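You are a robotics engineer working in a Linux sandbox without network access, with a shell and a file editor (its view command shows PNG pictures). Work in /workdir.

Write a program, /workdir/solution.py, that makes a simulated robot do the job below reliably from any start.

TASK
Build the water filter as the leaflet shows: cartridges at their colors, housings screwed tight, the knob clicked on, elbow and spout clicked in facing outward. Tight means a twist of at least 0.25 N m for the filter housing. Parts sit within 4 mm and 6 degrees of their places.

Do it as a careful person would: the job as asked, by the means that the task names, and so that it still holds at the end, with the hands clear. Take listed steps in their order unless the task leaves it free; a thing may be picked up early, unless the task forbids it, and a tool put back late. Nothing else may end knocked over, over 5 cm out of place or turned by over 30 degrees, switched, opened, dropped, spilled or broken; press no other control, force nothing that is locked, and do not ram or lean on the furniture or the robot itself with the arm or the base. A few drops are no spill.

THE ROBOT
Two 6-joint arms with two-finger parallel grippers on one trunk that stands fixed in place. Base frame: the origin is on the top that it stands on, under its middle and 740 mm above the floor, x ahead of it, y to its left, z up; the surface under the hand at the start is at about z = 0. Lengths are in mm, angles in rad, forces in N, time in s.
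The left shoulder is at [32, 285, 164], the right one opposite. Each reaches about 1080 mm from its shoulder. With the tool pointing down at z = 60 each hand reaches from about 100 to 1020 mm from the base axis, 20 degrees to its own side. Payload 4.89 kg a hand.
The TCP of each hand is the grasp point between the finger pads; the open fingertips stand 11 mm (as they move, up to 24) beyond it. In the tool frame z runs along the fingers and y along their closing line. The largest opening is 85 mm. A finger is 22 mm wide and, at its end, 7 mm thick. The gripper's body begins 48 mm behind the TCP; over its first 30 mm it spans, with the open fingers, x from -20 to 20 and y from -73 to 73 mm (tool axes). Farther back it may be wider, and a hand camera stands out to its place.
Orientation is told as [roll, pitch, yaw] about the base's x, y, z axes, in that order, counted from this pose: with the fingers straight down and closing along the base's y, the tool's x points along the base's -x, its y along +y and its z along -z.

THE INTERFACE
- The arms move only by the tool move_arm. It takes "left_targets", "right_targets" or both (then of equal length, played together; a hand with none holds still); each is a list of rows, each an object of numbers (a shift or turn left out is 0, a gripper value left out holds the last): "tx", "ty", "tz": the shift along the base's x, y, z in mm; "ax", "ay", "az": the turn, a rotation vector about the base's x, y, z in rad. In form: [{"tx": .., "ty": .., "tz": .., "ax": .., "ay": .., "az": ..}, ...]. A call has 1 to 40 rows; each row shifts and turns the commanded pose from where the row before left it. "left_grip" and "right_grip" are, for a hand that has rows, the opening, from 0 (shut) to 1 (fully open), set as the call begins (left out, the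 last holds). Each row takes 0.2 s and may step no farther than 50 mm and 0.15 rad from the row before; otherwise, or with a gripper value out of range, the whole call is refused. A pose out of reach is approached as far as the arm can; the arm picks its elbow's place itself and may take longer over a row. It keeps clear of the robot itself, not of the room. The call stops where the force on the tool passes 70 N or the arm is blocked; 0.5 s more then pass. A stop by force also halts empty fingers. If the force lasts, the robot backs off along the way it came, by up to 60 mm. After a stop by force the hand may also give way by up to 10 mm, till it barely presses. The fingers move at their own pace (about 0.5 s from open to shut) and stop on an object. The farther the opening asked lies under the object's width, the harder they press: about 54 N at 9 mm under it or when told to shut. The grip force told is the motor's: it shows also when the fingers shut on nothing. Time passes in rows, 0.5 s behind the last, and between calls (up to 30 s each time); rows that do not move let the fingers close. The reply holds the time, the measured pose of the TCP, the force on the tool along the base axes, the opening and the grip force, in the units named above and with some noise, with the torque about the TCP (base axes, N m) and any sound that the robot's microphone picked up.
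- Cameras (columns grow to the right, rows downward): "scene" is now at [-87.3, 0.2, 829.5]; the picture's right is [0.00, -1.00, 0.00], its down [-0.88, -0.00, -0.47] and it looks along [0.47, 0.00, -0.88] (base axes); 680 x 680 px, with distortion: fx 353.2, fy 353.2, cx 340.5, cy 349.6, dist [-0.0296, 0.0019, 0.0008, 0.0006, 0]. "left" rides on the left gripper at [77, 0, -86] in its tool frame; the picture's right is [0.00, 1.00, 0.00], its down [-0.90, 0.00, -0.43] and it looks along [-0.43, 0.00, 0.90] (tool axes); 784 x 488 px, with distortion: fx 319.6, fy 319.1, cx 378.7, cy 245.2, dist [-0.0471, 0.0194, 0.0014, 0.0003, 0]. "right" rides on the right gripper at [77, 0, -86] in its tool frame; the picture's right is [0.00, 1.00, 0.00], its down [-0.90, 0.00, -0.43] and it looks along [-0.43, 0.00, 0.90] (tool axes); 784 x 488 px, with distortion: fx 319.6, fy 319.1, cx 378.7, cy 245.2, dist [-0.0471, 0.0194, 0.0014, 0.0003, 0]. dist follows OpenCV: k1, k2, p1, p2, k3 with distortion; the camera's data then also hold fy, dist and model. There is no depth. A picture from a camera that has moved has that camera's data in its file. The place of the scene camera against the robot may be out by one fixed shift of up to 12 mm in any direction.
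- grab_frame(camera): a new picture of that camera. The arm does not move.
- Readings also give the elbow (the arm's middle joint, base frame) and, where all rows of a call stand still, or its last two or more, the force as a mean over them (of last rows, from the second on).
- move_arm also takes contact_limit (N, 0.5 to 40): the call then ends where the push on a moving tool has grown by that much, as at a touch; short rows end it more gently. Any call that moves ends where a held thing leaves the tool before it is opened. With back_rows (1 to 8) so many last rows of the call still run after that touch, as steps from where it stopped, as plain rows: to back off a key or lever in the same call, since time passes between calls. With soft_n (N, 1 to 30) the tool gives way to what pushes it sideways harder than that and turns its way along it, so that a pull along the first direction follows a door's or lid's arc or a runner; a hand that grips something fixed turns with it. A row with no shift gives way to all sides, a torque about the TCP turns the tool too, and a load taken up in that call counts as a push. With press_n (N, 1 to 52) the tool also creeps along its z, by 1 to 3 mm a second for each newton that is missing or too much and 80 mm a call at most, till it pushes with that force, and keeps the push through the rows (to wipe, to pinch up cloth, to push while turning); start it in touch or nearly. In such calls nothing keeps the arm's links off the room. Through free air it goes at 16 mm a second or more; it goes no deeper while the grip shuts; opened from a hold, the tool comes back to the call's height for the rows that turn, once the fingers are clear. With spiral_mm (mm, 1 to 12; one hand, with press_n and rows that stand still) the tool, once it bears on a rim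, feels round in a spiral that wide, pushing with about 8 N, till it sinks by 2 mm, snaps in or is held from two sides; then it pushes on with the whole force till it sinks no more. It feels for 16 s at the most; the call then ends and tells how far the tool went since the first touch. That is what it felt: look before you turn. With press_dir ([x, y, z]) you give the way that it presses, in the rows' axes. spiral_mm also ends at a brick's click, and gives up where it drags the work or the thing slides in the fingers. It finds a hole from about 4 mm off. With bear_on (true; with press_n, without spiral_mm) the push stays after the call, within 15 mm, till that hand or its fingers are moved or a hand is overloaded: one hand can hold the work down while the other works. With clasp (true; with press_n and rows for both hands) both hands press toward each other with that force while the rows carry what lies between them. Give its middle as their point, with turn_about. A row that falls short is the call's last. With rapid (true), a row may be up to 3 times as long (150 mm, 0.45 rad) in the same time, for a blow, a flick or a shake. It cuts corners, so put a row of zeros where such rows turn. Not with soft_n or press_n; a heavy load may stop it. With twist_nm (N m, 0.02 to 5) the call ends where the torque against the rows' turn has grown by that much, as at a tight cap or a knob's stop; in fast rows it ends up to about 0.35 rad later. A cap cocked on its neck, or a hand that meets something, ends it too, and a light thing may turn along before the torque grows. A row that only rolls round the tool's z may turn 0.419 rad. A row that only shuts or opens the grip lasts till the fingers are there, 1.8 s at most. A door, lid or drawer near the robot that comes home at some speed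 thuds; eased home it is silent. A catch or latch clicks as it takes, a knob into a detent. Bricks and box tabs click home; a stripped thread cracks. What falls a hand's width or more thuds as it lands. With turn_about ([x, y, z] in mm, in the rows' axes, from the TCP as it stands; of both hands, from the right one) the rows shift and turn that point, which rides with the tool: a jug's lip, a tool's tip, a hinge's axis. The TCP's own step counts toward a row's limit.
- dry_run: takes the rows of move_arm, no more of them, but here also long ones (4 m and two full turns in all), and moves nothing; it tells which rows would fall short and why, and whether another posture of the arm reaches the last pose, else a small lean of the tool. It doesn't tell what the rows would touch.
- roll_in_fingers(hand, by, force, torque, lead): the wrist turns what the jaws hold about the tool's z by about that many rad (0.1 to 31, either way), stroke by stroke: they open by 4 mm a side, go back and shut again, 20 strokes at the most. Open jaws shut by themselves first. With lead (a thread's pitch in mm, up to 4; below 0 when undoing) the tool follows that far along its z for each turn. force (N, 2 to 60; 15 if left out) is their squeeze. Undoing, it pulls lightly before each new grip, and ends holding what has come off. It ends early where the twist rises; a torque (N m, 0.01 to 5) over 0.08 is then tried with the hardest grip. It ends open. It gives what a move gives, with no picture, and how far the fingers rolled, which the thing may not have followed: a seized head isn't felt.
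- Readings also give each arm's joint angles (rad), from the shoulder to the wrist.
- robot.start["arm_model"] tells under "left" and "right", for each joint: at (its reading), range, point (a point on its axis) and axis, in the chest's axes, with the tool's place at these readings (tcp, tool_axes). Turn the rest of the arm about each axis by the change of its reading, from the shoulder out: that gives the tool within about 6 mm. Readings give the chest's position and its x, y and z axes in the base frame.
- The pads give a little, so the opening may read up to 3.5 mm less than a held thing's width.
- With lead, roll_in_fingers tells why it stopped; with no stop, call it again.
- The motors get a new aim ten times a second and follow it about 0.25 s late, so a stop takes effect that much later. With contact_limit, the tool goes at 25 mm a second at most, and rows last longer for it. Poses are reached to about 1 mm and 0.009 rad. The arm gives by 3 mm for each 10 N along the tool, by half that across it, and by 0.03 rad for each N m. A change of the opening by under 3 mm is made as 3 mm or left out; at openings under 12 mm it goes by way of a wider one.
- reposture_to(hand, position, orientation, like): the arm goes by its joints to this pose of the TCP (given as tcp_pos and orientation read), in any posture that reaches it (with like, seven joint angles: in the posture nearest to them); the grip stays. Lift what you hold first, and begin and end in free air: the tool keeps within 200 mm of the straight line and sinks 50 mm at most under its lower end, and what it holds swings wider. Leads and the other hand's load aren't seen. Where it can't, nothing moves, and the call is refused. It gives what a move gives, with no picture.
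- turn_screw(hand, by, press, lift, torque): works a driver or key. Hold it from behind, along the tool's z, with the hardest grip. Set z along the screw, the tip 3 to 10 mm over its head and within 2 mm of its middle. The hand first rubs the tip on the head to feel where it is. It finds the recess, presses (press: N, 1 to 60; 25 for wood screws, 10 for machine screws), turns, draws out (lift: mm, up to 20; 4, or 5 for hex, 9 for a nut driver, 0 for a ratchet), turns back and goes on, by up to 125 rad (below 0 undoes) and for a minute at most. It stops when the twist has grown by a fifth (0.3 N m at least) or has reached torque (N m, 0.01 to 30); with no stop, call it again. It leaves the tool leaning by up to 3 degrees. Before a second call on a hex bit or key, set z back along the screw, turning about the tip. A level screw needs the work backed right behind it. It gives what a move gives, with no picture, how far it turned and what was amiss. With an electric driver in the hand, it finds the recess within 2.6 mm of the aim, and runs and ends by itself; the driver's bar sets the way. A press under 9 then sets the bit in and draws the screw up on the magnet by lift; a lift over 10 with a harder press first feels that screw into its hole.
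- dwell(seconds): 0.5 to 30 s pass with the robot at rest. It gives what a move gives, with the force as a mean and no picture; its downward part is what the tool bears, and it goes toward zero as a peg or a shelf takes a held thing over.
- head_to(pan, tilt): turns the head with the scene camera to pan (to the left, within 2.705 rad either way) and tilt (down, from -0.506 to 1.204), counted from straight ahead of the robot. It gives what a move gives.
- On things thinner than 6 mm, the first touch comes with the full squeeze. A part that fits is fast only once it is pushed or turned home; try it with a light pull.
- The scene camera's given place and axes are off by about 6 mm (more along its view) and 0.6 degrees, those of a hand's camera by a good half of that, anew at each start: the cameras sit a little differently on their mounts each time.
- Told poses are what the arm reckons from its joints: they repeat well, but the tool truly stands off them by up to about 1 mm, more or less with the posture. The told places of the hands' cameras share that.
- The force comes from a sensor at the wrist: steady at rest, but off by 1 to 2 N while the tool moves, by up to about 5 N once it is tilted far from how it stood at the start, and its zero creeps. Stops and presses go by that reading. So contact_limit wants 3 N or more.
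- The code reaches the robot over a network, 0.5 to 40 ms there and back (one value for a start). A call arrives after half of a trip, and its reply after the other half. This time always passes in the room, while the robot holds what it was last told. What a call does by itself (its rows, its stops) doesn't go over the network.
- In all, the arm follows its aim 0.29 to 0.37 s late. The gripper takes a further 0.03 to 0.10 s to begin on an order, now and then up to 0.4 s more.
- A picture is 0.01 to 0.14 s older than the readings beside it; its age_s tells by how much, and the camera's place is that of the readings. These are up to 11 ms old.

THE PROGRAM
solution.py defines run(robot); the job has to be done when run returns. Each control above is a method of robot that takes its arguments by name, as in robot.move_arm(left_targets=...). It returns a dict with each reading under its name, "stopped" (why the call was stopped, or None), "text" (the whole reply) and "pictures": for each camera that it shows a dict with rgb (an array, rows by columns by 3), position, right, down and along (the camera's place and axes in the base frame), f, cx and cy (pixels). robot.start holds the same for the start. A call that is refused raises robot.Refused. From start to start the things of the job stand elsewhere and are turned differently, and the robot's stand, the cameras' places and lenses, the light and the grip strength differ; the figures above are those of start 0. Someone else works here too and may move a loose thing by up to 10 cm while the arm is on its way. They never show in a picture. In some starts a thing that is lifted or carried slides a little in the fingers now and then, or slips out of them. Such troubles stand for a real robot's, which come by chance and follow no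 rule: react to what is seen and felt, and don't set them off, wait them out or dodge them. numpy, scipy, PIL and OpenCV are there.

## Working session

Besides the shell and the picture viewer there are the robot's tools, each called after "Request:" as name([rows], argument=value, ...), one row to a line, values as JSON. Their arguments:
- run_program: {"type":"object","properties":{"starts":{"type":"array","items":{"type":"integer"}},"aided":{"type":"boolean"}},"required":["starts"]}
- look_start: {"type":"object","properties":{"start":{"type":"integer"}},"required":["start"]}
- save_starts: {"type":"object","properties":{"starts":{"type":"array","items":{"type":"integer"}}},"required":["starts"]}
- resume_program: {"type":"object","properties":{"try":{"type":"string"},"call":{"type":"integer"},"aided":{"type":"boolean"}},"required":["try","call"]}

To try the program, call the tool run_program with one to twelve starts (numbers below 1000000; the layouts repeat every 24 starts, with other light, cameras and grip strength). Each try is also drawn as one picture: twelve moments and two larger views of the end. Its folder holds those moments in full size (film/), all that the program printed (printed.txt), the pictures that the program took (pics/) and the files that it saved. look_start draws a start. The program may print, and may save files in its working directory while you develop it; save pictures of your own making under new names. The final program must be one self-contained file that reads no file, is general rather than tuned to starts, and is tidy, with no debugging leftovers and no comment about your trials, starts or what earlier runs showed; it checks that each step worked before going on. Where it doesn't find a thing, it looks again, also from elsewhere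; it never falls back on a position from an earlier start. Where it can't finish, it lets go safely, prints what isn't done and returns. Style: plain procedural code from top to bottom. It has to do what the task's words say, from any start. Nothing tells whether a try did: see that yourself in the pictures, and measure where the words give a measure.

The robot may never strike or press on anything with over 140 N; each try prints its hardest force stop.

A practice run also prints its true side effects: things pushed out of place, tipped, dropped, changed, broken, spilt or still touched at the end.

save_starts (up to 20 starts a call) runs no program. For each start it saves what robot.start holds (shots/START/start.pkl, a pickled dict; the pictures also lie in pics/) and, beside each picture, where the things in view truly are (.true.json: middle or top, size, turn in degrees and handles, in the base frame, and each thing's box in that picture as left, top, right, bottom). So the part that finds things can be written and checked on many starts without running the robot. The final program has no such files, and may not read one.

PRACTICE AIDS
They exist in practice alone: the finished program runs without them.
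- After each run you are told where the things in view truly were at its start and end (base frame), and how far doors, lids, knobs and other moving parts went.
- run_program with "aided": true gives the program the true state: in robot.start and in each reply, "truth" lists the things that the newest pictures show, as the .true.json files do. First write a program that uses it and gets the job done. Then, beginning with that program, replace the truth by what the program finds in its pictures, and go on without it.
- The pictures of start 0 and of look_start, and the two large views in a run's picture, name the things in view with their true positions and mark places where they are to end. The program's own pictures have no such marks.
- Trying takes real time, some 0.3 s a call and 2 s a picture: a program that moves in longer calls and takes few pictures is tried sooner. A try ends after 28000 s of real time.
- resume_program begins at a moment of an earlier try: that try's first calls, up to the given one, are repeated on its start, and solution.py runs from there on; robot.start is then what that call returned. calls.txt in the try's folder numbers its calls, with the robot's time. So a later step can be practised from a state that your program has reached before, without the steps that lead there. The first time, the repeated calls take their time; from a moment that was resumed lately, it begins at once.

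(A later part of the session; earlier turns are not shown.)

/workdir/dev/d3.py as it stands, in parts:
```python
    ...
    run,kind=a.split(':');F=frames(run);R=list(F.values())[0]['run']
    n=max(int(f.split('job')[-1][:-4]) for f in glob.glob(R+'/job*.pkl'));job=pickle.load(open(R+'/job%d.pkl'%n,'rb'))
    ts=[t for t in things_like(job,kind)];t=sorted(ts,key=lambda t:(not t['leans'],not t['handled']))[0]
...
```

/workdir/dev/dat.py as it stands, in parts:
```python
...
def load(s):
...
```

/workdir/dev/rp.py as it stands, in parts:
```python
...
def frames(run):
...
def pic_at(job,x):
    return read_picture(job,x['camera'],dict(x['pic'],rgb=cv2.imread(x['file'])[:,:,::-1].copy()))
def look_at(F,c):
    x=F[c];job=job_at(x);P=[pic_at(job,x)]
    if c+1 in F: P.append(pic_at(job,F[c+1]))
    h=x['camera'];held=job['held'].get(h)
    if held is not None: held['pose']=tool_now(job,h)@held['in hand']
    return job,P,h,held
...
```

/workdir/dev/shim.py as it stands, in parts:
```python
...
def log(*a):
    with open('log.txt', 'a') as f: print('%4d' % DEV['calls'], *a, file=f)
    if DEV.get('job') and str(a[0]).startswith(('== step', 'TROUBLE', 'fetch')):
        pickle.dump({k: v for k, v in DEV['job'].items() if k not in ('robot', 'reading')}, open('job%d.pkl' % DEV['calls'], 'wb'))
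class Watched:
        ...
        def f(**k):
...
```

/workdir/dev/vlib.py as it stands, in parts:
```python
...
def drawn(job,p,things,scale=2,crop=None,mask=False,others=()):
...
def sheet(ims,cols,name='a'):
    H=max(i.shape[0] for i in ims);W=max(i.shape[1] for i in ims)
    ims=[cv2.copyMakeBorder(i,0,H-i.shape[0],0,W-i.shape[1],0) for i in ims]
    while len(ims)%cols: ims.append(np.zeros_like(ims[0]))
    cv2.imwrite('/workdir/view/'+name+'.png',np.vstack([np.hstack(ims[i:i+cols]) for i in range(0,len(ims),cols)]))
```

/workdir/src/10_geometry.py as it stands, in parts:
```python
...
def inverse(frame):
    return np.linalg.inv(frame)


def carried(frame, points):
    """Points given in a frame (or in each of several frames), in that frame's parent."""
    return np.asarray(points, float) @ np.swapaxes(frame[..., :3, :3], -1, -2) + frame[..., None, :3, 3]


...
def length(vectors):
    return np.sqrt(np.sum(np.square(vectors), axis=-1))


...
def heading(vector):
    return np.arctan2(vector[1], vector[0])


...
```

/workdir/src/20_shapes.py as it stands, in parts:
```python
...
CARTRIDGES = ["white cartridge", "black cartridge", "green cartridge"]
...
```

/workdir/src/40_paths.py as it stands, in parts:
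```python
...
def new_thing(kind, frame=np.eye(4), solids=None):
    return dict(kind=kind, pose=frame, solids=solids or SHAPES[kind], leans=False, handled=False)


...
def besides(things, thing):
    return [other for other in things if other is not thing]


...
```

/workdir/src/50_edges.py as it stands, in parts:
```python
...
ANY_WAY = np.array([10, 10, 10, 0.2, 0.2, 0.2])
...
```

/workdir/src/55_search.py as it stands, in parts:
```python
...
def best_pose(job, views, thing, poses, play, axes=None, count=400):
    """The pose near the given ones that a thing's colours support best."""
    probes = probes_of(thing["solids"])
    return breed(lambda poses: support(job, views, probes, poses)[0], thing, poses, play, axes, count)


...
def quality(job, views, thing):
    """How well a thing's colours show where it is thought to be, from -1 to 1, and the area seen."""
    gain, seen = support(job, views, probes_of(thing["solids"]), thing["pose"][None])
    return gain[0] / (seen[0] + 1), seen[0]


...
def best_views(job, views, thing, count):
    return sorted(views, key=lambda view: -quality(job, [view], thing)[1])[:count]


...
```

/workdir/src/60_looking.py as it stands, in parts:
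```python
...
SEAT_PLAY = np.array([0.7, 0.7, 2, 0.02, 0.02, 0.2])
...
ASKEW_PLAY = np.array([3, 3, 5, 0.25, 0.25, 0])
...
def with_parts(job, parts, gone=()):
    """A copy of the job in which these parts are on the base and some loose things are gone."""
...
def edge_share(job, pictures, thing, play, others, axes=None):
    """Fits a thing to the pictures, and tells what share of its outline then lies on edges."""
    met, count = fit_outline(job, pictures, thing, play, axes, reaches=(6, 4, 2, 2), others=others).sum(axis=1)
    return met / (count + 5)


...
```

```bash
cd /workdir; grep -n -E "TROUBLE|DROP|fetch|survey|clear up|shift|count in|drag" runs/047_start37/log.txt | cut -c1-190; echo; grep -n -E "TROUBLE|DROP|survey|clear up|shift|count in|drag" runs/047_start26/log.txt | cut -c1-190; cat src/50_edges.py
```

```text
61:  40 survey [] [('spout', array([ 479., -435.,   19.]), np.float64(-0.08), True)]
62:  40 shift spout 4.68703168070469
63:  40 fetch spout right [ 530.04 -503.17   14.79] lie [-1. -0. -0.] merit 8.3
69:  49 DROP spout [604.1 116.1 413.6]
71:  50 TROUBLE the right arm was stopped on its way | None [574.2 177.2 367.3]
123:  78 survey [] [('housing', array([535., 261.,  27.]), np.float64(-0.01), False), ('spout', array([617., 142.,  10.]), np.float64(-0.08), False)]
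124:  78 shift housing 6.113243704273597
125:  78 fetch housing left [519.41 206.57  27.86] lie [-0.99 -0.   -0.17] merit 7.9
136:  94 shift spout -inf
137:  94 fetch spout left [532.33 157.74  14.74] lie [-0.99 -0.   -0.17] merit 7.2
149: 110 fetch elbow right [ 590.84 -398.25   10.99] lie [-0.84 -0.   -0.54] merit 7.5
184: 158 fetch ring right [ 332.71 -563.3    11.99] lie [ 0. -0. -1.] merit 9.2
208: 185 fetch ring right [ 296.76 -487.38   11.98] lie [ 0. -0. -1.] merit 9.1
214: 195 DROP ring [ 326.4 -465.3   89.2]
215: 196 TROUBLE the right arm was stopped on its way | None [ 330.4 -452.1   93.5]
277: 238 survey [] [('housing', array([302., 422.,  27.]), np.float64(-0.01), False), ('white cartridge', array([108.,  88.,  45.]), np.float64(1.0), False), ('ring', array([ 308., -463.,   
278: 238 clear up ring
279: 238 fetch ring right [ 306.69 -463.72    8.16] lie [-0.  0. -1.] merit 8.0
284: 247 TROUBLE something is in the way to the ring | None [ 335.  -451.5   29.1]
286: 249 TROUBLE the right arm finds no clear way | None [ 342.9 -447.8   57.7]
341: 275 survey [] [('ring', array([ 307., -463.,   11.]), np.float64(0.95), True)]
342: 275 clear up ring
343: 275 fetch ring right [ 306.6  -463.19    9.  ] lie [-0.  0. -1.] merit 7.9
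348: 283 TROUBLE something is in the way to the ring | None [ 334.9 -450.9   28.7]
401: 308 survey [] [('ring', array([ 308., -463.,    9.]), np.float64(0.95), True)]
402: 308 clear up ring
403: 308 fetch ring right [ 306.55 -463.42    8.77] lie [-0.  0. -1.] merit 7.8
408: 317 TROUBLE something is in the way to the ring | None [ 329.8 -444.2   29.5]
461: 341 survey [] [('ring', array([ 307., -464.,   10.]), np.float64(0.96), True)]
462: 341 clear up ring
463: 341 fetch ring right [ 306.67 -463.7     8.09] lie [ 0.  0. -1.] merit 7.8
469: 349 TROUBLE the fingers missed the ring | None [ 329.4 -443.9   29.4]

38:  33 survey [] []
39:  33 shift elbow 3.7407510420481245
46:  43 DROP elbow [ 535.  -411.1   78.1]
47:  44 TROUBLE the right arm was stopped on its way | None [ 538.4 -441.8   81. ]
96:  67 survey [] [('elbow', array([ 579., -435.,    9.]), np.float64(0.0), False)]
195: 184 DROP ring [ 386.4 -146.9  130.5]
196: 185 TROUBLE the left arm was stopped on its way | None [397.8 -75.6 136. ]
245: 207 survey [] [('ring', array([ 373., -147.,    2.]), np.float64(1.0), False)]
370: 351 DROP housing [347.9 330.4 177.5]
371: 352 TROUBLE the left arm was stopped on its way | None [348.3 321.1 190. ]
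408: 375 survey [] [('housing', array([326., 271.,  27.]), np.float64(-0.01), False)]
409: 375 shift housing -inf
604: 687 DROP knob [ 370.  -174.7   82.6]
605: 688 TROUBLE the right arm was stopped on its way | None [ 375.1 -161.7   86.9]
642: 713 survey [] [('knob', array([ 363., -177.,   11.]), np.float64(1.0), False)]
651: 720 TROUBLE the fingers missed the knob | None [ 362.6 -173.4   27.5]
692: 748 survey [] [('knob', array([ 304., -120.,   11.]), np.float64(1.0), False)]
730: 797 DROP spout [ 459.  -159.2  144.8]
732: 798 TROUBLE the right arm was stopped on its way | None [ 455.2 -136.9  146.1]
757: 821 survey [] [('spout', array([ 489., -132.,   10.]), np.float64(-0.08), False)]


# ---------------------------------------------------------------- fitting outlines to the edges in pictures

# How far a pose may be off, along and about the axes of a frame.
ON_TABLE = np.array([10, 10, 0.05, 0.0005, 0.0005, 0.2])
ANY_WAY = np.array([10, 10, 10, 0.2, 0.2, 0.2])
LEANING_PLAY = np.array([10, 10, 10, 0.5, 0.5, 0.2])
MOUNT_PLAY = np.array([4, 4, 6, 0.008, 0.008, 0.008])


def camera_pose(job, picture):
    """Where the camera really was: its told pose, corrected for how it sits on its mount."""
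    return picture["told"] @ job["mounts"][picture["camera"]]


def pixels_of(picture, points):
    """The pixels of points given in the camera's frame."""
    return points[..., :2] / np.maximum(points[..., 2:], 1) * picture["focus"] + picture["centre"]


def value_at(image, pixels, layers=...):
    """The values of an image at pixels; its border stands for all that lies outside."""
    columns = np.clip(pixels[..., 0] + 0.5, 0, image.shape[1] - 1).astype(np.intp)
    return image[np.clip(pixels[..., 1] + 0.5, 0, image.shape[0] - 1).astype(np.intp), columns, layers]


def outline(solids, eye, step):
    """Points about a step apart on the edges of solids as seen from the eye, and the edges' directions."""
    points, directions = [], []

    def add_line(first, second):
        points.append(first + spread(0, 1, step / length(second - first))[:, None] * (second - first))
        directions.append(np.broadcast_to(unit(second - first), points[-1].shape))

    for solid in solids:
        if "axis" not in solid:
            # A rounded edge shows only where it is a silhouette.
            half = (solid["high"] - solid["low"]) / 2 - solid["rounding"]
            for i, signs in itertools.product(range(3), itertools.product((-1, 1), repeat=2)):
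                corner, along = np.insert(signs, i, 0), np.eye(3)[i]
                middle = middle_of([solid]) + corner * half
                outward = unit(np.cross(along, eye - middle))
                outward = outward * np.sign(outward @ corner) * solid["rounding"]
                if np.all(outward * corner >= 0):
                    add_line(middle + outward - half * along, middle + outward + half * along)
            continue
        axis, heights, radii = solid["axis"], solid["heights"], solid["radii"]
        middles = solid["at"] + heights[:, None] * axis
        toward = eye - solid["at"] - (eye - solid["at"]) @ axis * axis
        ahead, aside = unit(toward), np.cross(axis, unit(toward))
        rims = list(zip(middles, radii)) + [(middles[end], solid["bore"]) for end in (0, -1) if solid["bore"]]
        for middle, radius in rims if solid["rims"] else []:
            angles = circle(int(2 * np.pi * radius / step) + 6)[:, None]
            outward = np.cos(angles) * ahead + np.sin(angles) * aside
            points.append(middle + radius * outward)
            directions.append(np.cross(axis, outward))
        for i, sign in itertools.product(range(len(radii) - 1), (-1, 1)):
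            if abs(radii[i + 1] - radii[i]) < 0.9 and length(toward) > radii[i]:
                cosine = radii[i] / length(toward)
                outward = cosine * ahead + sign * np.sqrt(1 - cosine ** 2) * aside
                add_line(middles[i] + radii[i] * outward, middles[i + 1] + radii[i + 1] * outward)
    return np.vstack(points), np.vstack(directions)


def hidden_by(things, points, eye):
    """Which points lie behind any of the things, as seen from the eye."""
    rays = points[:, None] + 0.8 * 1.22 ** np.arange(27)[:, None] * unit(eye - points)[:, None]
    return gaps_to(things, np.insert(rays, 3, 0, axis=-1), far=0.0).min(axis=1) < -0.25


def find_edges(picture, pixels, normals, reach):
    """For each pixel: how far along its normal the best edge within reach lies, and how sure that is."""
    offsets = np.arange(-reach - 1.5, reach + 1.51, 0.5)
    along = normals[:, ::-1] * (-1, 1)
    grid = (pixels[:, None, None] + offsets[:, None, None] * normals[:, None, None]
            + np.array([-1.5, 0, 1.5])[:, None] * along[:, None, None]).reshape(len(pixels), -1, 2)
    colours = cv2.remap(picture["smooth"], grid.astype(np.float32), None, cv2.INTER_LINEAR)
    colours = colours.reshape(len(pixels), len(offsets), 3, 3).mean(axis=2)
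    slopes = length(colours[:, 2:] - colours[:, :-2])
    before, here, after = slopes[:, :-2], slopes[:, 1:-1], slopes[:, 2:]
    peaks = here * ((here >= before) & (here >= after))
    best = np.arange(len(pixels)), np.argmax(peaks * np.exp(-0.5 * (offsets[2:-2] / reach) ** 2), axis=1)
    between = 0.25 * (before - after)[best] / np.minimum((before - 2 * here + after)[best], -1e-6)
    return offsets[2:-2][best[1]] + np.clip(between, -0.25, 0.25), np.clip((peaks[best] - 2) / 12, 0, 1)


def match_outline(job, picture, thing, others, reach):
    """Pairs a thing's visible outline with a picture's edges: points, pixels, normals and weights."""
    camera = camera_pose(job, picture)
    seen_from = inverse(camera) @ thing["pose"]
    step = 3.5 * length(seen_from[:3, 3]) / picture["focus"][0]
    points, directions = outline(thing["solids"], inverse(seen_from)[:3, 3], step)
    pixels = pixels_of(picture, carried(seen_from, points))
    along = pixels_of(picture, carried(seen_from, points + 0.1 * directions)) - pixels
    seen = value_at(picture["free"], pixels) & (carried(seen_from, points)[:, 2] > 30)
    seen[seen] = ~hidden_by([thing] + others, carried(thing["pose"], points[seen]), camera[:3, 3])
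    points, pixels, normals = points[seen], pixels[seen], unit(along[seen])[:, ::-1] * (-1, 1)
    offsets, weights = find_edges(picture, pixels, normals, reach) if seen.any() else np.zeros((2, 0))
    return points, pixels + offsets[:, None] * normals, normals, weights


def twist_of(frame):
    return np.r_[frame[:3, 3], Rotation.from_matrix(frame[:3, :3]).as_rotvec()]


def fit_outline(job, pictures, thing, play, axes=None, cameras=(), reaches=(4, 3, 2, 2), others=()):
    """Moves a thing, and the named cameras on their mounts, until its outline lies on the pictures' edges.

    It may move by about play along and about the axes of a frame: by default upright ones at its middle.
    Tells for each picture how many points of the outline meet an edge, and how many are in view.
    """
    first_pose = thing["pose"]
    axes = pose(centre_of(thing)) if axes is None else axes
    others = [other for other in others if other is not thing]
    plays = np.concatenate([play] + [MOUNT_PLAY] * len(cameras))
    state = np.concatenate([np.zeros(6)] + [twist_of(job["mounts"][camera]) for camera in cameras])
    for reach in reaches:
        matches = [match_outline(job, picture, thing, others, reach) for picture in pictures]
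        for _ in range(5):
            stiffness, pull, tallies = np.diag(plays ** -2.0), -state / plays ** 2, []
            for picture, (points, pixels, normals, weights) in zip(pictures, matches):
                camera = camera_pose(job, picture)
                seen = carried(inverse(camera) @ thing["pose"], points)
                misses = np.sum((pixels - pixels_of(picture, seen)) * normals, axis=1)
                sideways = normals * picture["focus"] / seen[:, 2:]
                slopes = np.c_[sideways, -np.sum(sideways * seen[:, :2], axis=1) / seen[:, 2]]
                in_axes = inverse(axes) @ camera
                turned_slopes = slopes @ in_axes[:3, :3].T
                rows = np.zeros((len(seen), len(state)))
                rows[:, :6] = np.c_[turned_slopes, np.cross(carried(in_axes, seen) - state[:3], turned_slopes)]
                if picture["camera"] in cameras:
                    first = 6 + 6 * cameras.index(picture["camera"])
                    rows[:, first:first + 6] = -np.c_[slopes, np.cross(seen, slopes)]
                trust = 0.3 * weights / (max(0.4, reach / 4) ** 2 + misses ** 2)
                stiffness += rows.T @ (trust[:, None] * rows)
                pull += rows.T @ (trust * misses)
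                tallies.append((np.sum(weights * (np.abs(misses) < 0.8)), len(misses)))
            state = state + np.linalg.solve(stiffness, pull)
            thing["pose"] = axes @ pose(state[:3], state[3:6]) @ inverse(axes) @ first_pose
            for camera, twist in zip(cameras, state[6:].reshape(-1, 6)):
                job["mounts"][camera] = pose(twist[:3], twist[3:])
    return np.array(tallies).T
```

```bash
cd /workdir; sed -n 523,580p runs/047_start47/log.txt | cut -c1-170; echo ...; sed -n 1212,1262p runs/047_start47/log.txt | cut -c1-170; echo; sed -n 643,652p runs/047_start26/log.txt | cut -c1-170
```

```text
 466 fetch housing left [305.37 464.04  27.75] lie [-0.72 -0.   -0.7 ] merit 6.9
 469       truth cartridge [214.0, 90.0, 95.0] tilt 0 yaw 46.0
 470   base 419 793.0 [ 1.45  0.55  0.08  0.27  0.43 -1.03]
 470   locate housing True 0.68 7747 0.44
 473   feel [-0.67  0.08 -0.67] [-0.4, 0.2, -1.5] 
 474   closed housing 53.5 53.2
 475   feel [-0.37 -0.02 -0.47] [-0.6, 0.3, -2.9] 
 477       truth cartridge [214.0, 90.0, 95.0] tilt 0 yaw 46.0
 477   base 372 705.0 [-1.09  0.91 -0.34 -0.65  0.39 -4.81]
 477   held [0.58 0.59 0.6 ] 0 [ 0.65  0.03 -0.09 -0.34  0.28 -0.25]
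 477   line up [  1.11   0.1  -34.19]
 482       truth cartridge [214.0, 90.0, 95.0] tilt 0 yaw 46.0
 482   base 395 695.0 [-0.39 -0.09 -0.18 -1.19 -0.26  2.63]
 482   held [0.61 0.62 0.62] 0 [ 0.08  0.51 -0.23 -0.77 -0.05 -0.74]
 482   line up [ 1.14 -0.26 -0.53]
 487   feel [-0.3  0.  98.5] [-0.2, 0.4, 0.2] stopped in row 10 (left hand): the force
 489       truth cartridge [214.0, 90.0, 95.0] tilt 0 yaw 46.0
 489   base 381 687.0 [ 0.18 -0.1  -0.12 -0.91  0.13  0.49]
 489   held [0.63 0.63 0.63] 0 [-0.04 -0.27 -0.39 -0.07  0.05 -0.11]
 489   line up [-1.46 -0.16  0.29]
 492   feel [ 0.06 -0.63 98.5 ] [0.1, 0.6, 0.1] stopped in row 10 (left hand): the force
 493   feel [ 0.3 -0.8 98.4] [0.0, 0.5, 0.5] stopped in row 5 (left hand): the force 
 494   feel [ 0.1  0.5 98.3] [0.1, 0.3, -0.2] stopped in row 5 (left hand): the force 
 496       truth cartridge [214.0, 90.0, 95.0] tilt 0 yaw 46.0
 496   base 383 712.0 [-0.15  0.13 -0.2  -1.19 -0.3  -0.32]
 496   held [0.6  0.61 0.61] 0 [ 0.06  0.27  0.17 -0.04 -0.14 -0.04]
 496   line up [ 1.09 -2.73  0.15]
 501       truth cartridge [214.0, 90.0, 95.0] tilt 0 yaw 46.0
 501   base 382 682.0 [ 0.14 -0.29 -0.26 -1.02 -0.11  0.13]
 501   held [0.63 0.62 0.62] 0 [-0.06 -0.05  0.3  -0.14 -0.03 -0.16]
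 501   line up [-0.72 -0.31 -0.68]
 506   feel [-0.3 -1.  98.1] [-0.5, 0.2, 0.7] stopped in row 10 (left hand): the force
 507   feel [-0.1 -0.4 98.1] [-0.1, 0.0, 0.4] stopped in row 6 (left hand): the force 
 509       truth cartridge [214.0, 90.0, 95.0] tilt 0 yaw 46.0
 509   base 386 682.0 [ 0.09  0.07 -0.09 -1.07 -0.04  0.21]
 509   held [0.64 0.64 0.64] 0 [-0.33 -0.05 -0.51  0.01  0.07  0.02]
 509   line up [-1.82  1.93  0.13]
 514       truth cartridge [214.0, 90.0, 95.0] tilt 0 yaw 46.0
 514   base 391 717.0 [ 0.03 -0.07 -0.05 -1.06 -0.25 -0.28]
 514   held [0.62 0.61 0.62] 0 [ 0.06  0.12 -0.02 -0.03 -0.03  0.01]
 514   line up [ 0.54 -0.1   0.1 ]
 517   feel [-0.06 -0.25 99.13] [0.6, 0.5, 0.2] stopped in row 9 (left hand): the force 
 519       truth cartridge [214.0, 90.0, 95.0] tilt 0 yaw 46.0
 519   base 394 700.0 [ 0.3   0.13  0.01 -1.07 -0.41 -0.24]
 519   held [0.63 0.63 0.63] 0 [ 0.08 -0.06 -0.12 -0.19  0.05 -0.16]
 519   line up [ 1.56 -3.83  0.53]
 521       truth cartridge [214.0, 90.0, 95.0] tilt 0 yaw 46.0
 521   base 381 680.0 [-0.33  0.02 -0.22 -1.05 -0.05  0.21]
 521   held [0.62 0.62 0.62] 0 [ 0.48  0.08  0.46 -0.04 -0.03 -0.01]
 521   line up [ 0.56 -0.32  0.3 ]
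 523   feel [-0.79  0.05 97.79] [0.0, 0.4, 1.1] stopped in row 10 (left hand): the force
 524   feel [ 0.2  -0.5  97.89] [0.0, 0.6, 0.7] stopped in row 6 (left hand): the force 
 526       truth cartridge [214.0, 90.0, 95.0] tilt 0 yaw 46.0
 526   base 394 691.0 [-0.03 -0.04 -0.19 -1.09 -0.07 -0.36]
 526   held [0.63 0.63 0.63] 0 [ 0.07  0.01 -0.18  0.01  0.05 -0.05]
 526   line up [-3.4   4.06  0.5 ]
 531       truth cartridge [214.0, 90.0, 95.0] tilt 0 yaw 46.0
 531   base 398 721.0 [-0.34  0.16 -0.22 -1.18 -0.12 -0.42]
...
1146 fetch housing right [ 397.26 -439.44    0.01] lie [-0. -0. -1.] merit 8.6
1149       truth cartridge [214.0, 90.0, 95.0] tilt 0 yaw 46.0
1150   base 555 991.0 [ 0.58 -0.54 -0.28  0.33  0.52 -0.44]
1150   locate housing True 0.65 5793 0.47
1152   feel [0.44 0.31 0.13] [0.0, 0.1, -0.2] 
1153   closed housing 53.3 49.7
1154   feel [0.04 0.41 0.23] [0.5, 0.2, -1.5] 
1156       truth cartridge [214.0, 90.0, 95.0] tilt 0 yaw 46.0
1156   base 369 981.0 [-0.18  0.4  -0.08  0.01  0.19  1.37]
1157       truth cartridge [214.0, 90.0, 95.0] tilt 0 yaw 46.0
1158   base 791 1758.0 [-0.11  0.35 -0.09  0.33  0.62  0.97]
1158   held [0.62 0.61 0.29] 0 [0.07 2.   1.09 0.21 0.23 0.57]
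1158   line up [ -0.59   0.66 -33.86]
1162       truth cartridge [214.0, 90.0, 95.0] tilt 0 yaw 46.0
1162   base 323 788.0 [ 0.01 -0.13  0.08  0.26 -0.08  0.26]
1163       truth cartridge [214.0, 90.0, 95.0] tilt 0 yaw 46.0
1164   base 726 1515.0 [-0.01 -0.15 -0.03  0.43  0.26  0.14]
1164   held [0.58 0.58 0.59] 0 [-0.15 -0.27  0.22  0.04  0.07 -0.02]
1164   line up [ 0.02 -0.91  0.26]
1166   feel [ 0.54  0.19 97.95] [0.2, 0.2, 1.1] stopped in row 11 (right hand): the forc
1168       truth cartridge [214.0, 90.0, 95.0] tilt 0 yaw 46.0
1168   base 317 781.0 [ 0.02  0.05  0.08  0.26 -0.05 -0.15]
1169       truth cartridge [214.0, 90.0, 95.0] tilt 0 yaw 46.0
1170   base 715 1511.0 [ 0.07  0.07  0.03  0.48  0.32 -0.45]
1170   held [0.59 0.56 0.59] 0 [-0.09 -0.23 -0.04 -0.02  0.06 -0.01]
1170   line up [ 0.22 -0.44 -0.08]
1175   feel [ 0.92  0.38 97.89] [0.4, 0.4, 1.5] stopped in row 11 (right hand): the forc
1176   feel [-0.4  -0.3  97.89] [0.6, 0.2, 1.7] stopped in row 6 (right hand): the force
1178       truth cartridge [214.0, 90.0, 95.0] tilt 0 yaw 46.0
1178   base 344 779.0 [-0.35  0.03  0.14  0.31 -0.05 -0.05]
1178   held [0.63 0.62 0.62] 0 [ 0.02  0.28  0.08 -0.    0.02 -0.6 ]
1178   line up [ 3.11 -0.52  0.29]
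1183       truth cartridge [214.0, 90.0, 95.0] tilt 0 yaw 46.0
1183   base 340 776.0 [ 0.25 -0.27  0.17  0.19 -0.15 -0.13]
1183   held [0.58 0.58 0.58] 0 [-0.02 -0.39 -0.13  0.07  0.03  0.15]
1183   line up [ 0.22  0.15 -1.04]
1188   feel [ 0.4  0.2 98.2] [0.2, -0.2, 1.2] stopped in row 11 (right hand): the forc
1190       truth cartridge [214.0, 90.0, 95.0] tilt 0 yaw 46.0
1190   base 328 761.0 [ 0.01 -0.01  0.17  0.25 -0.09 -0.12]
1190   held [0.6  0.61 0.61] 0 [-0.02  0.15 -0.18 -0.05 -0.08  0.  ]
1190   line up [-1.28  0.81  0.58]
1194   feel [ 0.78  0.43 98.42] [0.8, 0.1, 0.9] stopped in row 11 (right hand): the forc
1195   feel [-0.2   0.   98.52] [0.3, 0.2, 0.7] stopped in row 6 (right hand): the force
1197       truth cartridge [214.0, 90.0, 95.0] tilt 0 yaw 46.0
1197   base 348 784.0 [-0.04 -0.03  0.1   0.31 -0.12 -0.38]
1197   held [0.61 0.61 0.61] 0 [ 0.09 -0.07  0.03  0.02  0.04  0.57]
1197   line up [ 5.52 -0.62  0.21]
1202       truth cartridge [214.0, 90.0, 95.0] tilt 0 yaw 46.0
1202   base 313 749.0 [-0.17  0.17  0.21  0.31 -0.11  0.31]
1203       truth cartridge [214.0, 90.0, 95.0] tilt 0 yaw 46.0
1204   base 706 1483.0 [-0.07  0.2   0.14  0.51  0.36  0.37]

 713 == step 10 knob 1703.2
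 713 fetch knob right [ 361.92 -177.92   -0.05] lie [-0.34 -0.   -0.94] merit 7.6
 716       truth housing [368.0, 25.0, 92.0] tilt 0 yaw -69.0
 717   base 328 457.0 [ 0.64 -0.83  0.03  0.05 -0.52  5.04]
 717    hole 2 -0.74 199 -0.0
 717   locate knob True 0.5 912 0.75
 719   feel [ 0.8  -0.42 -0.48] [-0.9, -0.1, -0.2] 
 720   closed knob 15.6 0.0
 720 TROUBLE the fingers missed the knob | None [ 362.6 -173.4   27.5]
 722   feel [ 0.74  0.18 -0.87] [-0.6, -0.6, -0.8] 
```

```bash
cd /workdir; cat > dev/e1.py <<'E'
exec(open('/workdir/dev/rp.py').read())
F=frames('047_start47')
C=sorted(F)
for c in [min(C,key=lambda c:abs(c-x)) for x in (389,426,466,482,514,1170,1230,1283)]:
    x=F[c];b=x['job']['base']['pose']
    print(c,x['camera'],'base',b[:3,3],np.degrees(heading(b[:3,0])))
    for t in x['truth'] or []:
        if 'cartridge' in t['name'] or 'base' in t['name'] or 'ring' in t['name'] or 'housing' in t['name']:
            print('    ',t['name'],t['centre'],carried(inverse(b),t['centre'])[0],t['tilt'],t['yaw'])
ims=[]
for c in 482,1170:
    job,P,h,held=look_at(F,c)
    ims.append(drawn(job,P[0],[held,job['base']],1,others=job['things']+[held]))
sheet(ims,1)
E
python3 dev/e1.py
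```

```text
390 left base [279.35  42.58  -0.45] 145.06442540862858
     water filter base [280.0, 44.0, 33.0] [ 0.31 -1.56 33.45] 0 145.0
     seal ring [288.0, 37.0, 33.0] [-10.26  -0.4   33.46] 0 -87.0
     white filter cartridge [361.0, -15.0, 95.0] [-99.84   0.39  95.52] 0 100.0
     seal ring [360.0, -13.0, 33.0] [-97.92  -0.64  33.52] 0 -58.0
     black filter cartridge [288.0, 37.0, 95.0] [-10.22  -0.43  95.46] 0 -20.0
     seal ring [213.0, 89.0, 33.0] [81.   -0.08 33.39] 0 -13.0
     green filter cartridge [214.0, 90.0, 95.0] [80.8  -1.51 95.39] 0 46.0
     filter housing [389.0, 326.0, 28.0] [  72.43 -295.15   28.23] 91 128.0
     filter housing [361.0, 482.0, 28.0] [ 184.72 -407.01   28.09] 91 16.0
426 left base [279.95  41.91   0.17] 144.8611942945323
     water filter base [280.0, 44.0, 33.0] [ 1.14 -1.73 32.83] 0 145.0
     seal ring [288.0, 37.0, 33.0] [-9.43 -0.61 32.82] 0 -87.0
     white filter cartridge [360.0, -26.0, 98.0] [-104.61    9.47   97.76] 17 98.0
     seal ring [361.0, -15.0, 33.0] [-99.05  -0.11  32.77] 0 -53.0
     black filter cartridge [288.0, 37.0, 95.0] [-9.47 -0.61 94.82] 0 -20.0
     seal ring [213.0, 89.0, 33.0] [81.83  0.03 32.88] 0 -13.0
     green filter cartridge [214.0, 90.0, 95.0] [81.55 -1.36 94.88] 0 46.0
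     filter housing [389.0, 326.0, 28.0] [  74.32 -295.08   27.9 ] 91 128.0
     filter housing [361.0, 482.0, 28.0] [ 187.   -406.53   27.98] 91 16.0
     filter housing [378.0, 74.0, 46.0] [-61.74 -82.67  45.8 ] 113 111.0
466 left base [280.31  42.21  -0.25] 144.99818993011377
     water filter base [280.0, 44.0, 33.0] [ 1.27 -1.27 33.25] 0 145.0
     seal ring [288.0, 37.0, 33.0] [-9.3  -0.12 33.25] 0 -87.0
     white filter cartridge [360.0, -26.0, 98.0] [-104.43   10.22   98.22] 17 98.0
     seal ring [361.0, -15.0, 33.0] [-98.92   0.6   33.22] 0 -53.0
     black filter cartridge [288.0, 37.0, 95.0] [-9.32 -0.09 95.25] 0 -20.0
     seal ring [213.0, 89.0, 33.0] [81.96  0.3  33.28] 0 -13.0
     green filter cartridge [214.0, 90.0, 95.0] [81.7  -1.06 95.28] 0 46.0
     filter housing [389.0, 326.0, 28.0] [  73.74 -294.79   28.41] 91 128.0
     filter housing [361.0, 482.0, 28.0] [ 186.16 -406.51   28.5 ] 91 16.0
     filter housing [190.0, 330.0, 28.0] [ 239.04 -183.92   28.41] 91 -46.0
482 left base [279.06  41.26  -0.34] 144.66414946027686
     water filter base [280.0, 44.0, 33.0] [ 0.81 -2.81 33.34] 0 145.0
     seal ring [288.0, 37.0, 33.0] [-9.77 -1.72 33.34] 0 -87.0
     white filter cartridge [360.0, -26.0, 98.0] [-104.97    7.99   98.31] 17 98.0
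     seal ring [361.0, -15.0, 33.0] [-99.4   -1.52  33.3 ] 0 -53.0
     black filter cartridge [288.0, 37.0, 95.0] [-9.79 -1.76 95.34] 0 -20.0
     seal ring [213.0, 89.0, 33.0] [81.49 -0.77 33.37] 0 -13.0
     green filter cartridge [214.0, 90.0, 95.0] [81.23 -2.2  95.37] 0 46.0
     filter housing [389.0, 326.0, 28.0] [  74.99 -295.89   28.18] 91 128.0
     filter housing [361.0, -16.0, 206.0] [-100.04   -0.82  206.3 ] 1 -65.0
     filter housing [190.0, 330.0, 28.0] [ 239.64 -184.06   28.31] 91 -46.0
514 left base [279.32  41.4   -0.09] 144.84418848833798
     water filter base [280.0, 44.0, 33.0] [ 0.94 -2.56 33.08] 0 145.0
     seal ring [288.0, 37.0, 33.0] [-9.63 -1.44 33.09] 0 -87.0
     white filter cartridge [360.0, -26.0, 98.0] [-104.77    8.54   98.1 ] 17 97.0
     seal ring [361.0, -15.0, 33.0] [-99.25  -0.96  33.09] 0 -53.0
     black filter cartridge [288.0, 37.0, 95.0] [-9.63 -1.51 95.09] 0 -20.0
     seal ring [213.0, 89.0, 33.0] [81.63 -0.77 33.08] 0 -13.0
     green filter cartridge [214.0, 90.0, 95.0] [81.39 -2.23 95.08] 0 46.0
     filter housing [389.0, 326.0, 28.0] [  74.2  -295.87   27.77] 91 128.0
     filter housing [361.0, -13.0, 205.0] [-98.1   -2.78 205.09] 0 -65.0
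     filter housing [190.0, 330.0, 28.0] [ 239.21 -184.56   27.88] 91 -46.0
1170 scene base [279.4   42.5   -0.03] 144.84372649827063
     water filter base [280.0, 44.0, 33.0] [ 0.36 -1.56 33.03] 0 145.0
     seal ring [288.0, 37.0, 33.0] [-10.21  -0.44  33.03] 0 -87.0
     white filter cartridge [360.0, -26.0, 98.0] [-105.37    9.63   98.  ] 16 97.0
     seal ring [361.0, -15.0, 33.0] [-99.83   0.04  33.  ] 0 -53.0
     black filter cartridge [288.0, 37.0, 95.0] [-10.22  -0.42  95.03] 0 -20.0
     seal ring [213.0, 89.0, 33.0] [81.05  0.23 33.05] 0 -13.0
     green filter cartridge [214.0, 90.0, 95.0] [80.8  -1.14 95.05] 0 46.0
     filter housing [389.0, 326.0, 28.0] [  73.63 -294.89   28.18] 91 128.0
     filter housing [361.0, -13.0, 206.0] [-98.73  -1.53 206.01] 0 142.0
     filter housing [190.0, 330.0, 28.0] [ 238.63 -183.57   28.17] 91 -46.0
1234 right base [278.18  43.29   0.4 ] 144.66458742626543
     water filter base [278.0, 44.0, 33.0] [ 0.63 -0.47 32.6 ] 0 145.0
     seal ring [287.0, 38.0, 33.0] [-10.19  -0.78  32.62] 0 -87.0
     white filter cartridge [360.0, -14.0, 95.0] [-99.69  -0.58  94.81] 0 96.0
     seal ring [360.0, -15.0, 33.0] [-100.39    0.24   32.81] 0 -53.0
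     black filter cartridge [286.0, 38.0, 95.0] [-9.24 -0.2  94.62] 0 -20.0
     seal ring [212.0, 90.0, 33.0] [81.07  0.18 32.43] 0 -13.0
     green filter cartridge [212.0, 91.0, 95.0] [81.78 -0.64 94.43] 0 46.0
     filter housing [389.0, 326.0, 28.0] [  73.16 -294.72   27.44] 91 128.0
     filter housing [360.0, -14.0, 98.0] [-99.68  -0.58  97.81] 0 173.0
     filter housing [190.0, 330.0, 28.0] [ 237.81 -182.89   27.1 ] 91 -46.0
1287 left base [278.27  43.91  -0.33] 144.55630155006529
     water filter base [278.0, 44.0, 33.0] [ 0.28  0.08 33.33] 0 144.0
     seal ring [287.0, 37.0, 33.0] [-11.11   0.56  33.33] 0 -87.0
     white filter cartridge [360.0, -14.0, 95.0] [-100.15   -0.23   95.34] 0 96.0
     seal ring [359.0, -16.0, 32.0] [-100.51    1.99   32.34] 0 -54.0
     black filter cartridge [286.0, 37.0, 95.0] [-10.29   1.13  95.33] 0 -21.0
     seal ring [212.0, 90.0, 33.0] [80.72  0.88 33.32] 0 -13.0
     green filter cartridge [213.0, 91.0, 95.0] [80.5  -0.53 95.32] 0 46.0
     filter housing [389.0, 326.0, 28.0] [  73.38 -294.03   28.27] 91 128.0
     filter housing [360.0, -14.0, 92.0] [-100.15   -0.23   92.34] 0 137.0
     filter housing [190.0, 330.0, 28.0] [ 237.82 -181.89   28.26] 91 -46.0Traceback (most recent call last):
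  File "/workdir/dev/e1.py", line 13, in <module>
    ims.append(drawn(job,P[0],[held,job['base']],1,others=job['things']+[held]))
               ~~~~~^^^^^^^^^^^^^^^^^^^^^^^^^^^^^^^^^^^^^^^^^^^^^^^^^^^^^^^^^^^
  File "<string>", line 24, in drawn
  File "/workdir/src/50_edges.py", line 91, in match_outline
    seen_from = inverse(camera) @ thing["pose"]
                                  ~~~~~^^^^^^^^
TypeError: 'NoneType' object is not subscriptable
```

View /workdir/view/a.png

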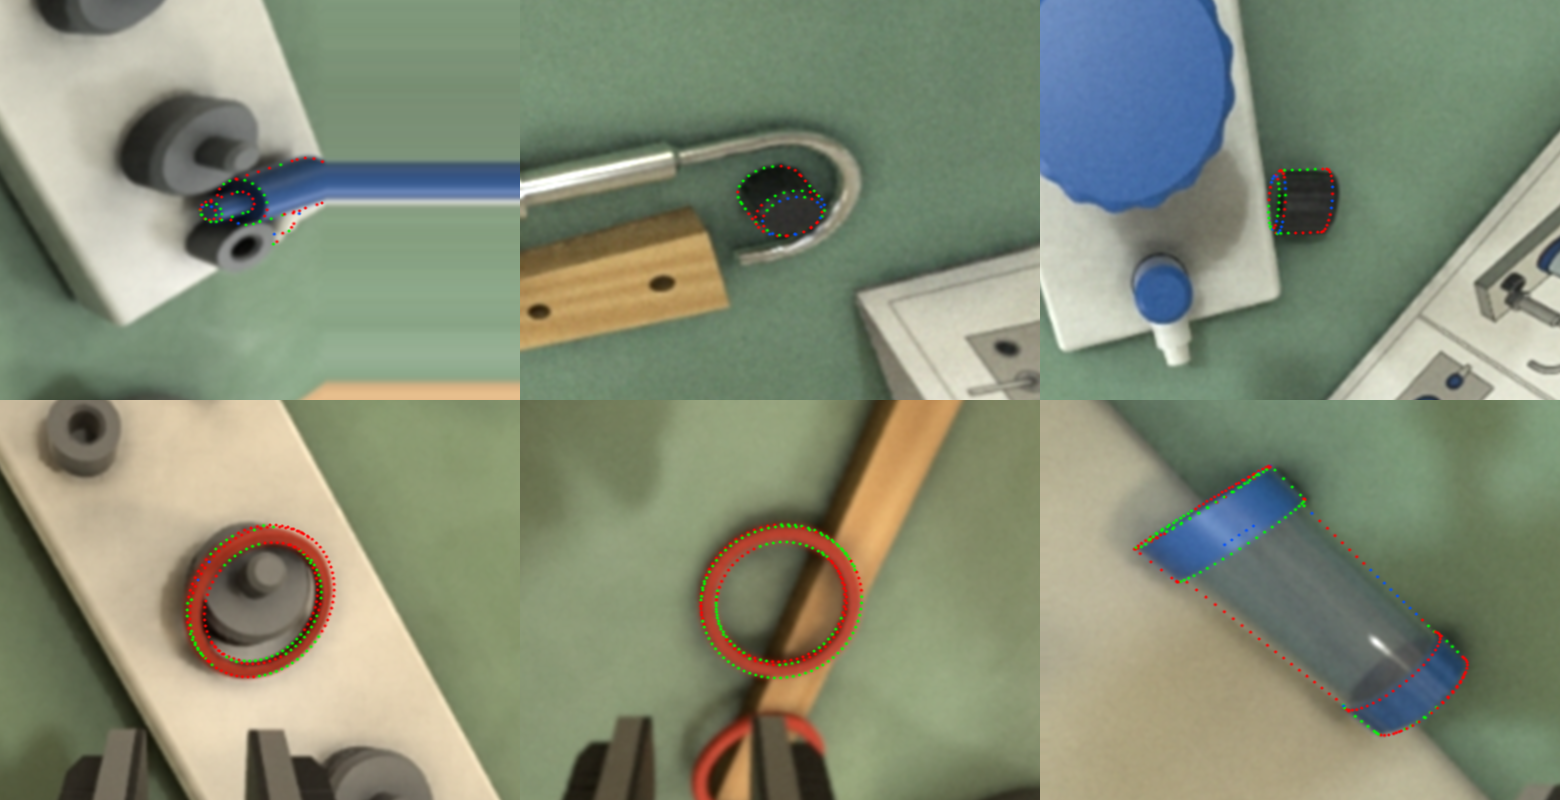

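```bash
cd /workdir; for f in runs/04[0-6]*/log.txt runs/03[6-9]*/log.txt; do awk -v f=$f '/fetch/{last=$0; n++} /left the tool|slipped out|the held thing/{ if ($0 ~ /TROUBLE/) {print f, "lift", n, substr(last,1,60), "=>", substr($0,1,40), substr($0, length($0)-26)} }' $f; done; ls runs | cut -c1-3 | sort | uniq -c | tail -14; df -h /workdir | tail -1; du -sh runs
```

```text
runs/046_start36/log.txt lift 5  133 fetch ring left [ 157.71 -227.43   11.98] lie [ 0. -0.  =>  145 TROUBLE the left arm was stopped on red one [271.8  57.9 137.9]
runs/046_start39/log.txt lift 11  533 fetch knob right [ 386.69 -182.52    0.01] lie [ 0.34 - =>  542 TROUBLE the right arm was stopped o  one [ 389.4 -184.9   63.1]
      2 033
     12 034
     10 035
      1 036
      1 037
      1 038
      4 039
      1 040
      6 041
      5 043
      8 044
      8 045
      8 046
      8 047
/dev/vda        252G  5.7G   76G   7% /
3.8G	runs
```

```bash
cd /workdir; for f in runs/0{36,37,38,39,40,41,44,46}*/log.txt; do grep -E "fetch|TROUBLE|DROP" $f | awk -v f=$f '/fetch/{last=$0; n++} /TROUBLE/{ print f, "lift", n, substr(last,1,50), "=>", substr($0,1,130)}' ; done | cut -c1-250 | head -30; echo; grep -l -r "left the tool" runs/*/calls.txt 2>/dev/null; head -c 600 runs/046_start39/calls.txt; grep -n "^54[0-3]" runs/046_start39/calls.txt | cut -c1-300
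```

```text
runs/036_start18/log.txt lift 6  340 fetch black cartridge left [273.39 470.34  -0 =>  463 TROUBLE the black cartridge does not go into its place .0
runs/036_start18/log.txt lift 13  890 fetch spout right [ 488.88 -407.66    7.97] l =>  895 TROUBLE the spout is not where it was .1
runs/036_start18/log.txt lift 14  911 fetch spout right [ 489.04 -406.89    7.99] l =>  916 TROUBLE the spout is not where it was  0.2
runs/036_start18/log.txt lift 15  932 fetch spout right [ 489.11 -407.33    8.  ] l =>  937 TROUBLE the spout is not where it was 1
runs/036_start18/log.txt lift 16  955 fetch spout right [ 514.79 -259.9    14.7 ] l =>  957 TROUBLE the right arm finds no clear way ce: 0.0
runs/036_start18/log.txt lift 17  974 fetch spout right [ 488.41 -408.39    7.99] l =>  979 TROUBLE the spout is not where it was 1
runs/036_start18/log.txt lift 18  995 fetch spout right [ 489.4  -408.55    7.98] l => 1000 TROUBLE the spout is not where it was 0
runs/036_start18/log.txt lift 19 1016 fetch spout right [ 489.77 -408.16    7.95] l => 1021 TROUBLE the spout is not where it was .0
runs/039_start2/log.txt lift 2   48 fetch elbow right [ 329.75 -162.12   11.  ] l =>   82 TROUBLE the right arm was stopped on a straight way 3
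runs/039_start4/log.txt lift 13  566 fetch spout right [ 448.02 -220.39   14.7 ] l =>  625 TROUBLE the spout does not go into its place 3
runs/039_start4/log.txt lift 14  648 fetch spout left [164.65  44.47  14.72] lie [ =>  726 TROUBLE the spout does not go into its place 0.0
runs/039_start7/log.txt lift 4  196 fetch ring right [ 256.66 -518.89   12.  ] li =>  212 TROUBLE the right arm was stopped on its way joints allow a turn about the tool's z of: [2.793, -3.316]
runs/039_start7/log.txt lift 13  629 fetch spout right [ 611.04 -402.79   14.69] l =>  693 TROUBLE the spout does not go into its place 2
runs/041_start4/log.txt lift 2   91 fetch ring left [ 194.11 -336.89   12.  ] lie =>  162 TROUBLE something is in the way of the ring -0.175]
runs/041_start45/log.txt lift 3  150 fetch ring left [ 240.34 -418.87   11.99] lie =>  249 TROUBLE a ring does not lie flat 
runs/041_start7/log.txt lift 2   61 fetch ring left [ 265.91 -434.88   12.01] lie =>  114 TROUBLE something is in the way of the ring 0.524]
runs/041_start8/log.txt lift 2   85 fetch ring left [ 165.34 -315.18   12.  ] lie =>   89 TROUBLE the ring is not where it was rce: 0.1
runs/041_start8/log.txt lift 3  105 fetch ring left [ 174.59 -327.21   12.  ] lie =>  197 TROUBLE a ring does not lie flat : 0.0
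runs/044_start25/log.txt lift 1   33 fetch elbow right [ 515.48 -356.77   11.01] l =>   43 TROUBLE the right arm was stopped on its way ight joints allow a turn about the tool's z of: [0.873, -5.061]
runs/044_start25/log.txt lift 5  163 fetch ring right [ 380.19 -347.03   12.  ] li =>  210 TROUBLE the right arm was stopped on a straight way right joints allow a turn about the tool's z of: [5.585, -0.349]
runs/044_start29/log.txt lift 1   33 fetch housing left [414.76 470.03  27.86] lie =>   42 TROUBLE the left arm was stopped on a straight way .0]
runs/044_start29/log.txt lift 2   58 fetch housing left [408.48 476.88  27.89] lie =>   71 TROUBLE the base is not where it was ght_joint angles: [0.998, -0.25, 0.0, 0.997, 2.29, 2.396, 0.009]
runs/044_start29/log.txt lift 9  274 fetch black cartridge left [249.06 624.68  -0 =>  275 TROUBLE the left arm finds no clear way  0.0
runs/044_start29/log.txt lift 10  289 fetch black cartridge left [249.7  625.12  -0 =>  291 TROUBLE the left arm finds no clear way 0.2
runs/044_start29/log.txt lift 11  306 fetch black cartridge left [249.49 624.48   0 =>  308 TROUBLE the left arm finds no clear way : 0.1
runs/044_start29/log.txt lift 12  322 fetch black cartridge left [249.81 623.98  -0 =>  324 TROUBLE the left arm finds no clear way 0
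runs/044_start29/log.txt lift 13  337 fetch black cartridge left [250.18 624.97  -0 =>  339 TROUBLE the left arm finds no clear way .1
runs/044_start29/log.txt lift 14  352 fetch black cartridge left [249.5  624.08  -0 =>  354 TROUBLE the left arm finds no clear way .1
runs/044_start35/log.txt lift 2   48 fetch spout right [ 352.   -355.79   14.72] l =>   57 TROUBLE the right arm was stopped on its way ]
runs/044_start35/log.txt lift 6  161 fetch ring right [ 296.18 -142.84   11.99] li =>  174 TROUBLE something is in the way to the ring 1

1 5.6 s move_arm
2 10.3 s move_arm
3 10.3 s grab_frame
4 23.1 s move_arm
5 23.1 s grab_frame
6 26.3 s move_arm
7 26.3 s grab_frame
8 28.9 s move_arm
9 28.9 s grab_frame
10 34.1 s move_arm
11 39.3 s move_arm
12 39.3 s grab_frame
13 42.5 s move_arm
14 42.5 s grab_frame
15 44.8 s move_arm
16 44.8 s grab_frame
17 49.8 s move_arm
18 49.8 s grab_frame
19 53.3 s move_arm
20 53.3 s grab_frame
21 57.1 s move_arm
22 57.1 s grab_frame
23 60.5 s move_arm
24 60.6 s grab_frame
25 66.4 s move_arm
26 71.5 s move_arm
27 71.5 s grab_frame
28 75.0 s move_arm
29 75.0 s grab_frame
30 78.8 s move_arm
31 78.8 s grab540:540 1228.3 s move_arm
541:541 1229.3 s move_arm
542:542 1231.0 s move_arm
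543:543 1232.1 s move_armgrep: runs/037*/log.txt: No such file or directory
grep: runs/038*/log.txt: No such file or directory
grep: runs/040*/log.txt: No such file or directory
```

```bash
cd /workdir; cat > dev/e2.py <<'E'
exec(open('/workdir/dev/rp.py').read())
import re
for run in sys.argv[1:]:
    F=frames(run);R=list(F.values())[0]['run']
    L=[int(l.split()[0]) for l in open(R+'/log.txt') if re.match(r'\s*\d+ survey',l)]
    J=sorted(int(f.split('job')[-1][:-4]) for f in glob.glob(R+'/job*.pkl'))
    for n in L[1:5]:
        m=[j for j in J if j>=n]
        if not m: continue
        job=pickle.load(open(R+'/job%d.pkl'%m[0],'rb'))
        bare=[p for p in job['parts'] if p[0] in CARTRIDGES and not any(q[0]=='housing' and length(q[1][:2,3]-p[1][:2,3])<1 for q in job['parts'])]
        if not bare: continue
        s=max(c for c in F if c<n and F[c]['camera']=='scene');P=[]
        for c in [c for c in F if s<=c<=n][:7]: job['reading']=F[c]['before'];P.append(pic_at(job,F[c]))
        for part in bare:
            thing=new_thing(part[0],job['base']['pose']@part[1]);others=with_parts(job,besides(job['parts'],part))['things']
            views=best_views(job,[(p,p['free']) for p in P],thing,4);Q=[p for p,_ in views]
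            up=edge_share(job,Q,dict(thing),SEAT_PLAY,others,thing['pose'])
            a=dict(thing,pose=best_pose(job,views,thing,thing['pose'][None],ASKEW_PLAY,thing['pose']));sa=edge_share(job,Q,a,ANY_WAY,others)
            print(run,n,part[0],'up %.2f col %.2f askew %.2f tilt %.0f'%(up,quality(job,views,thing)[0],sa,np.degrees(np.arccos(a['pose'][2,2]))),flush=True)
E
(python3 dev/e2.py 047_start47 047_start26 > view/o1.txt 2>&1 &) ; python3 dev/e2.py 047_start44 047_start56 047_start46; sleep 20; cat view/o1.txt
```

```text
047_start44 302 white cartridge up 0.68 col 0.79 askew 0.68 tilt 0
047_start44 464 black cartridge up 0.61 col 0.42 askew 0.61 tilt 0
047_start44 464 green cartridge up 0.67 col 0.31 askew 0.67 tilt 2
047_start56 388 white cartridge up 0.67 col 0.86 askew 0.33 tilt 20
047_start56 388 black cartridge up 0.69 col 0.48 askew 0.76 tilt 1
047_start56 612 green cartridge up 0.61 col 0.14 askew 0.50 tilt 18
047_start46 593 green cartridge up 0.55 col 0.43 askew 0.63 tilt 0
047_start47 426 white cartridge up 0.31 col 0.64 askew 0.63 tilt 17
047_start47 426 black cartridge up 0.66 col 0.53 askew 0.68 tilt 0
047_start47 426 green cartridge up 0.66 col 0.32 askew 0.64 tilt 4
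047_start26 375 white cartridge up 0.72 col 0.57 askew 0.49 tilt 16
047_start26 375 black cartridge up 0.69 col 0.65 askew 0.68 tilt 1
047_start26 375 green cartridge up 0.67 col 0.26 askew 0.69 tilt 0
```

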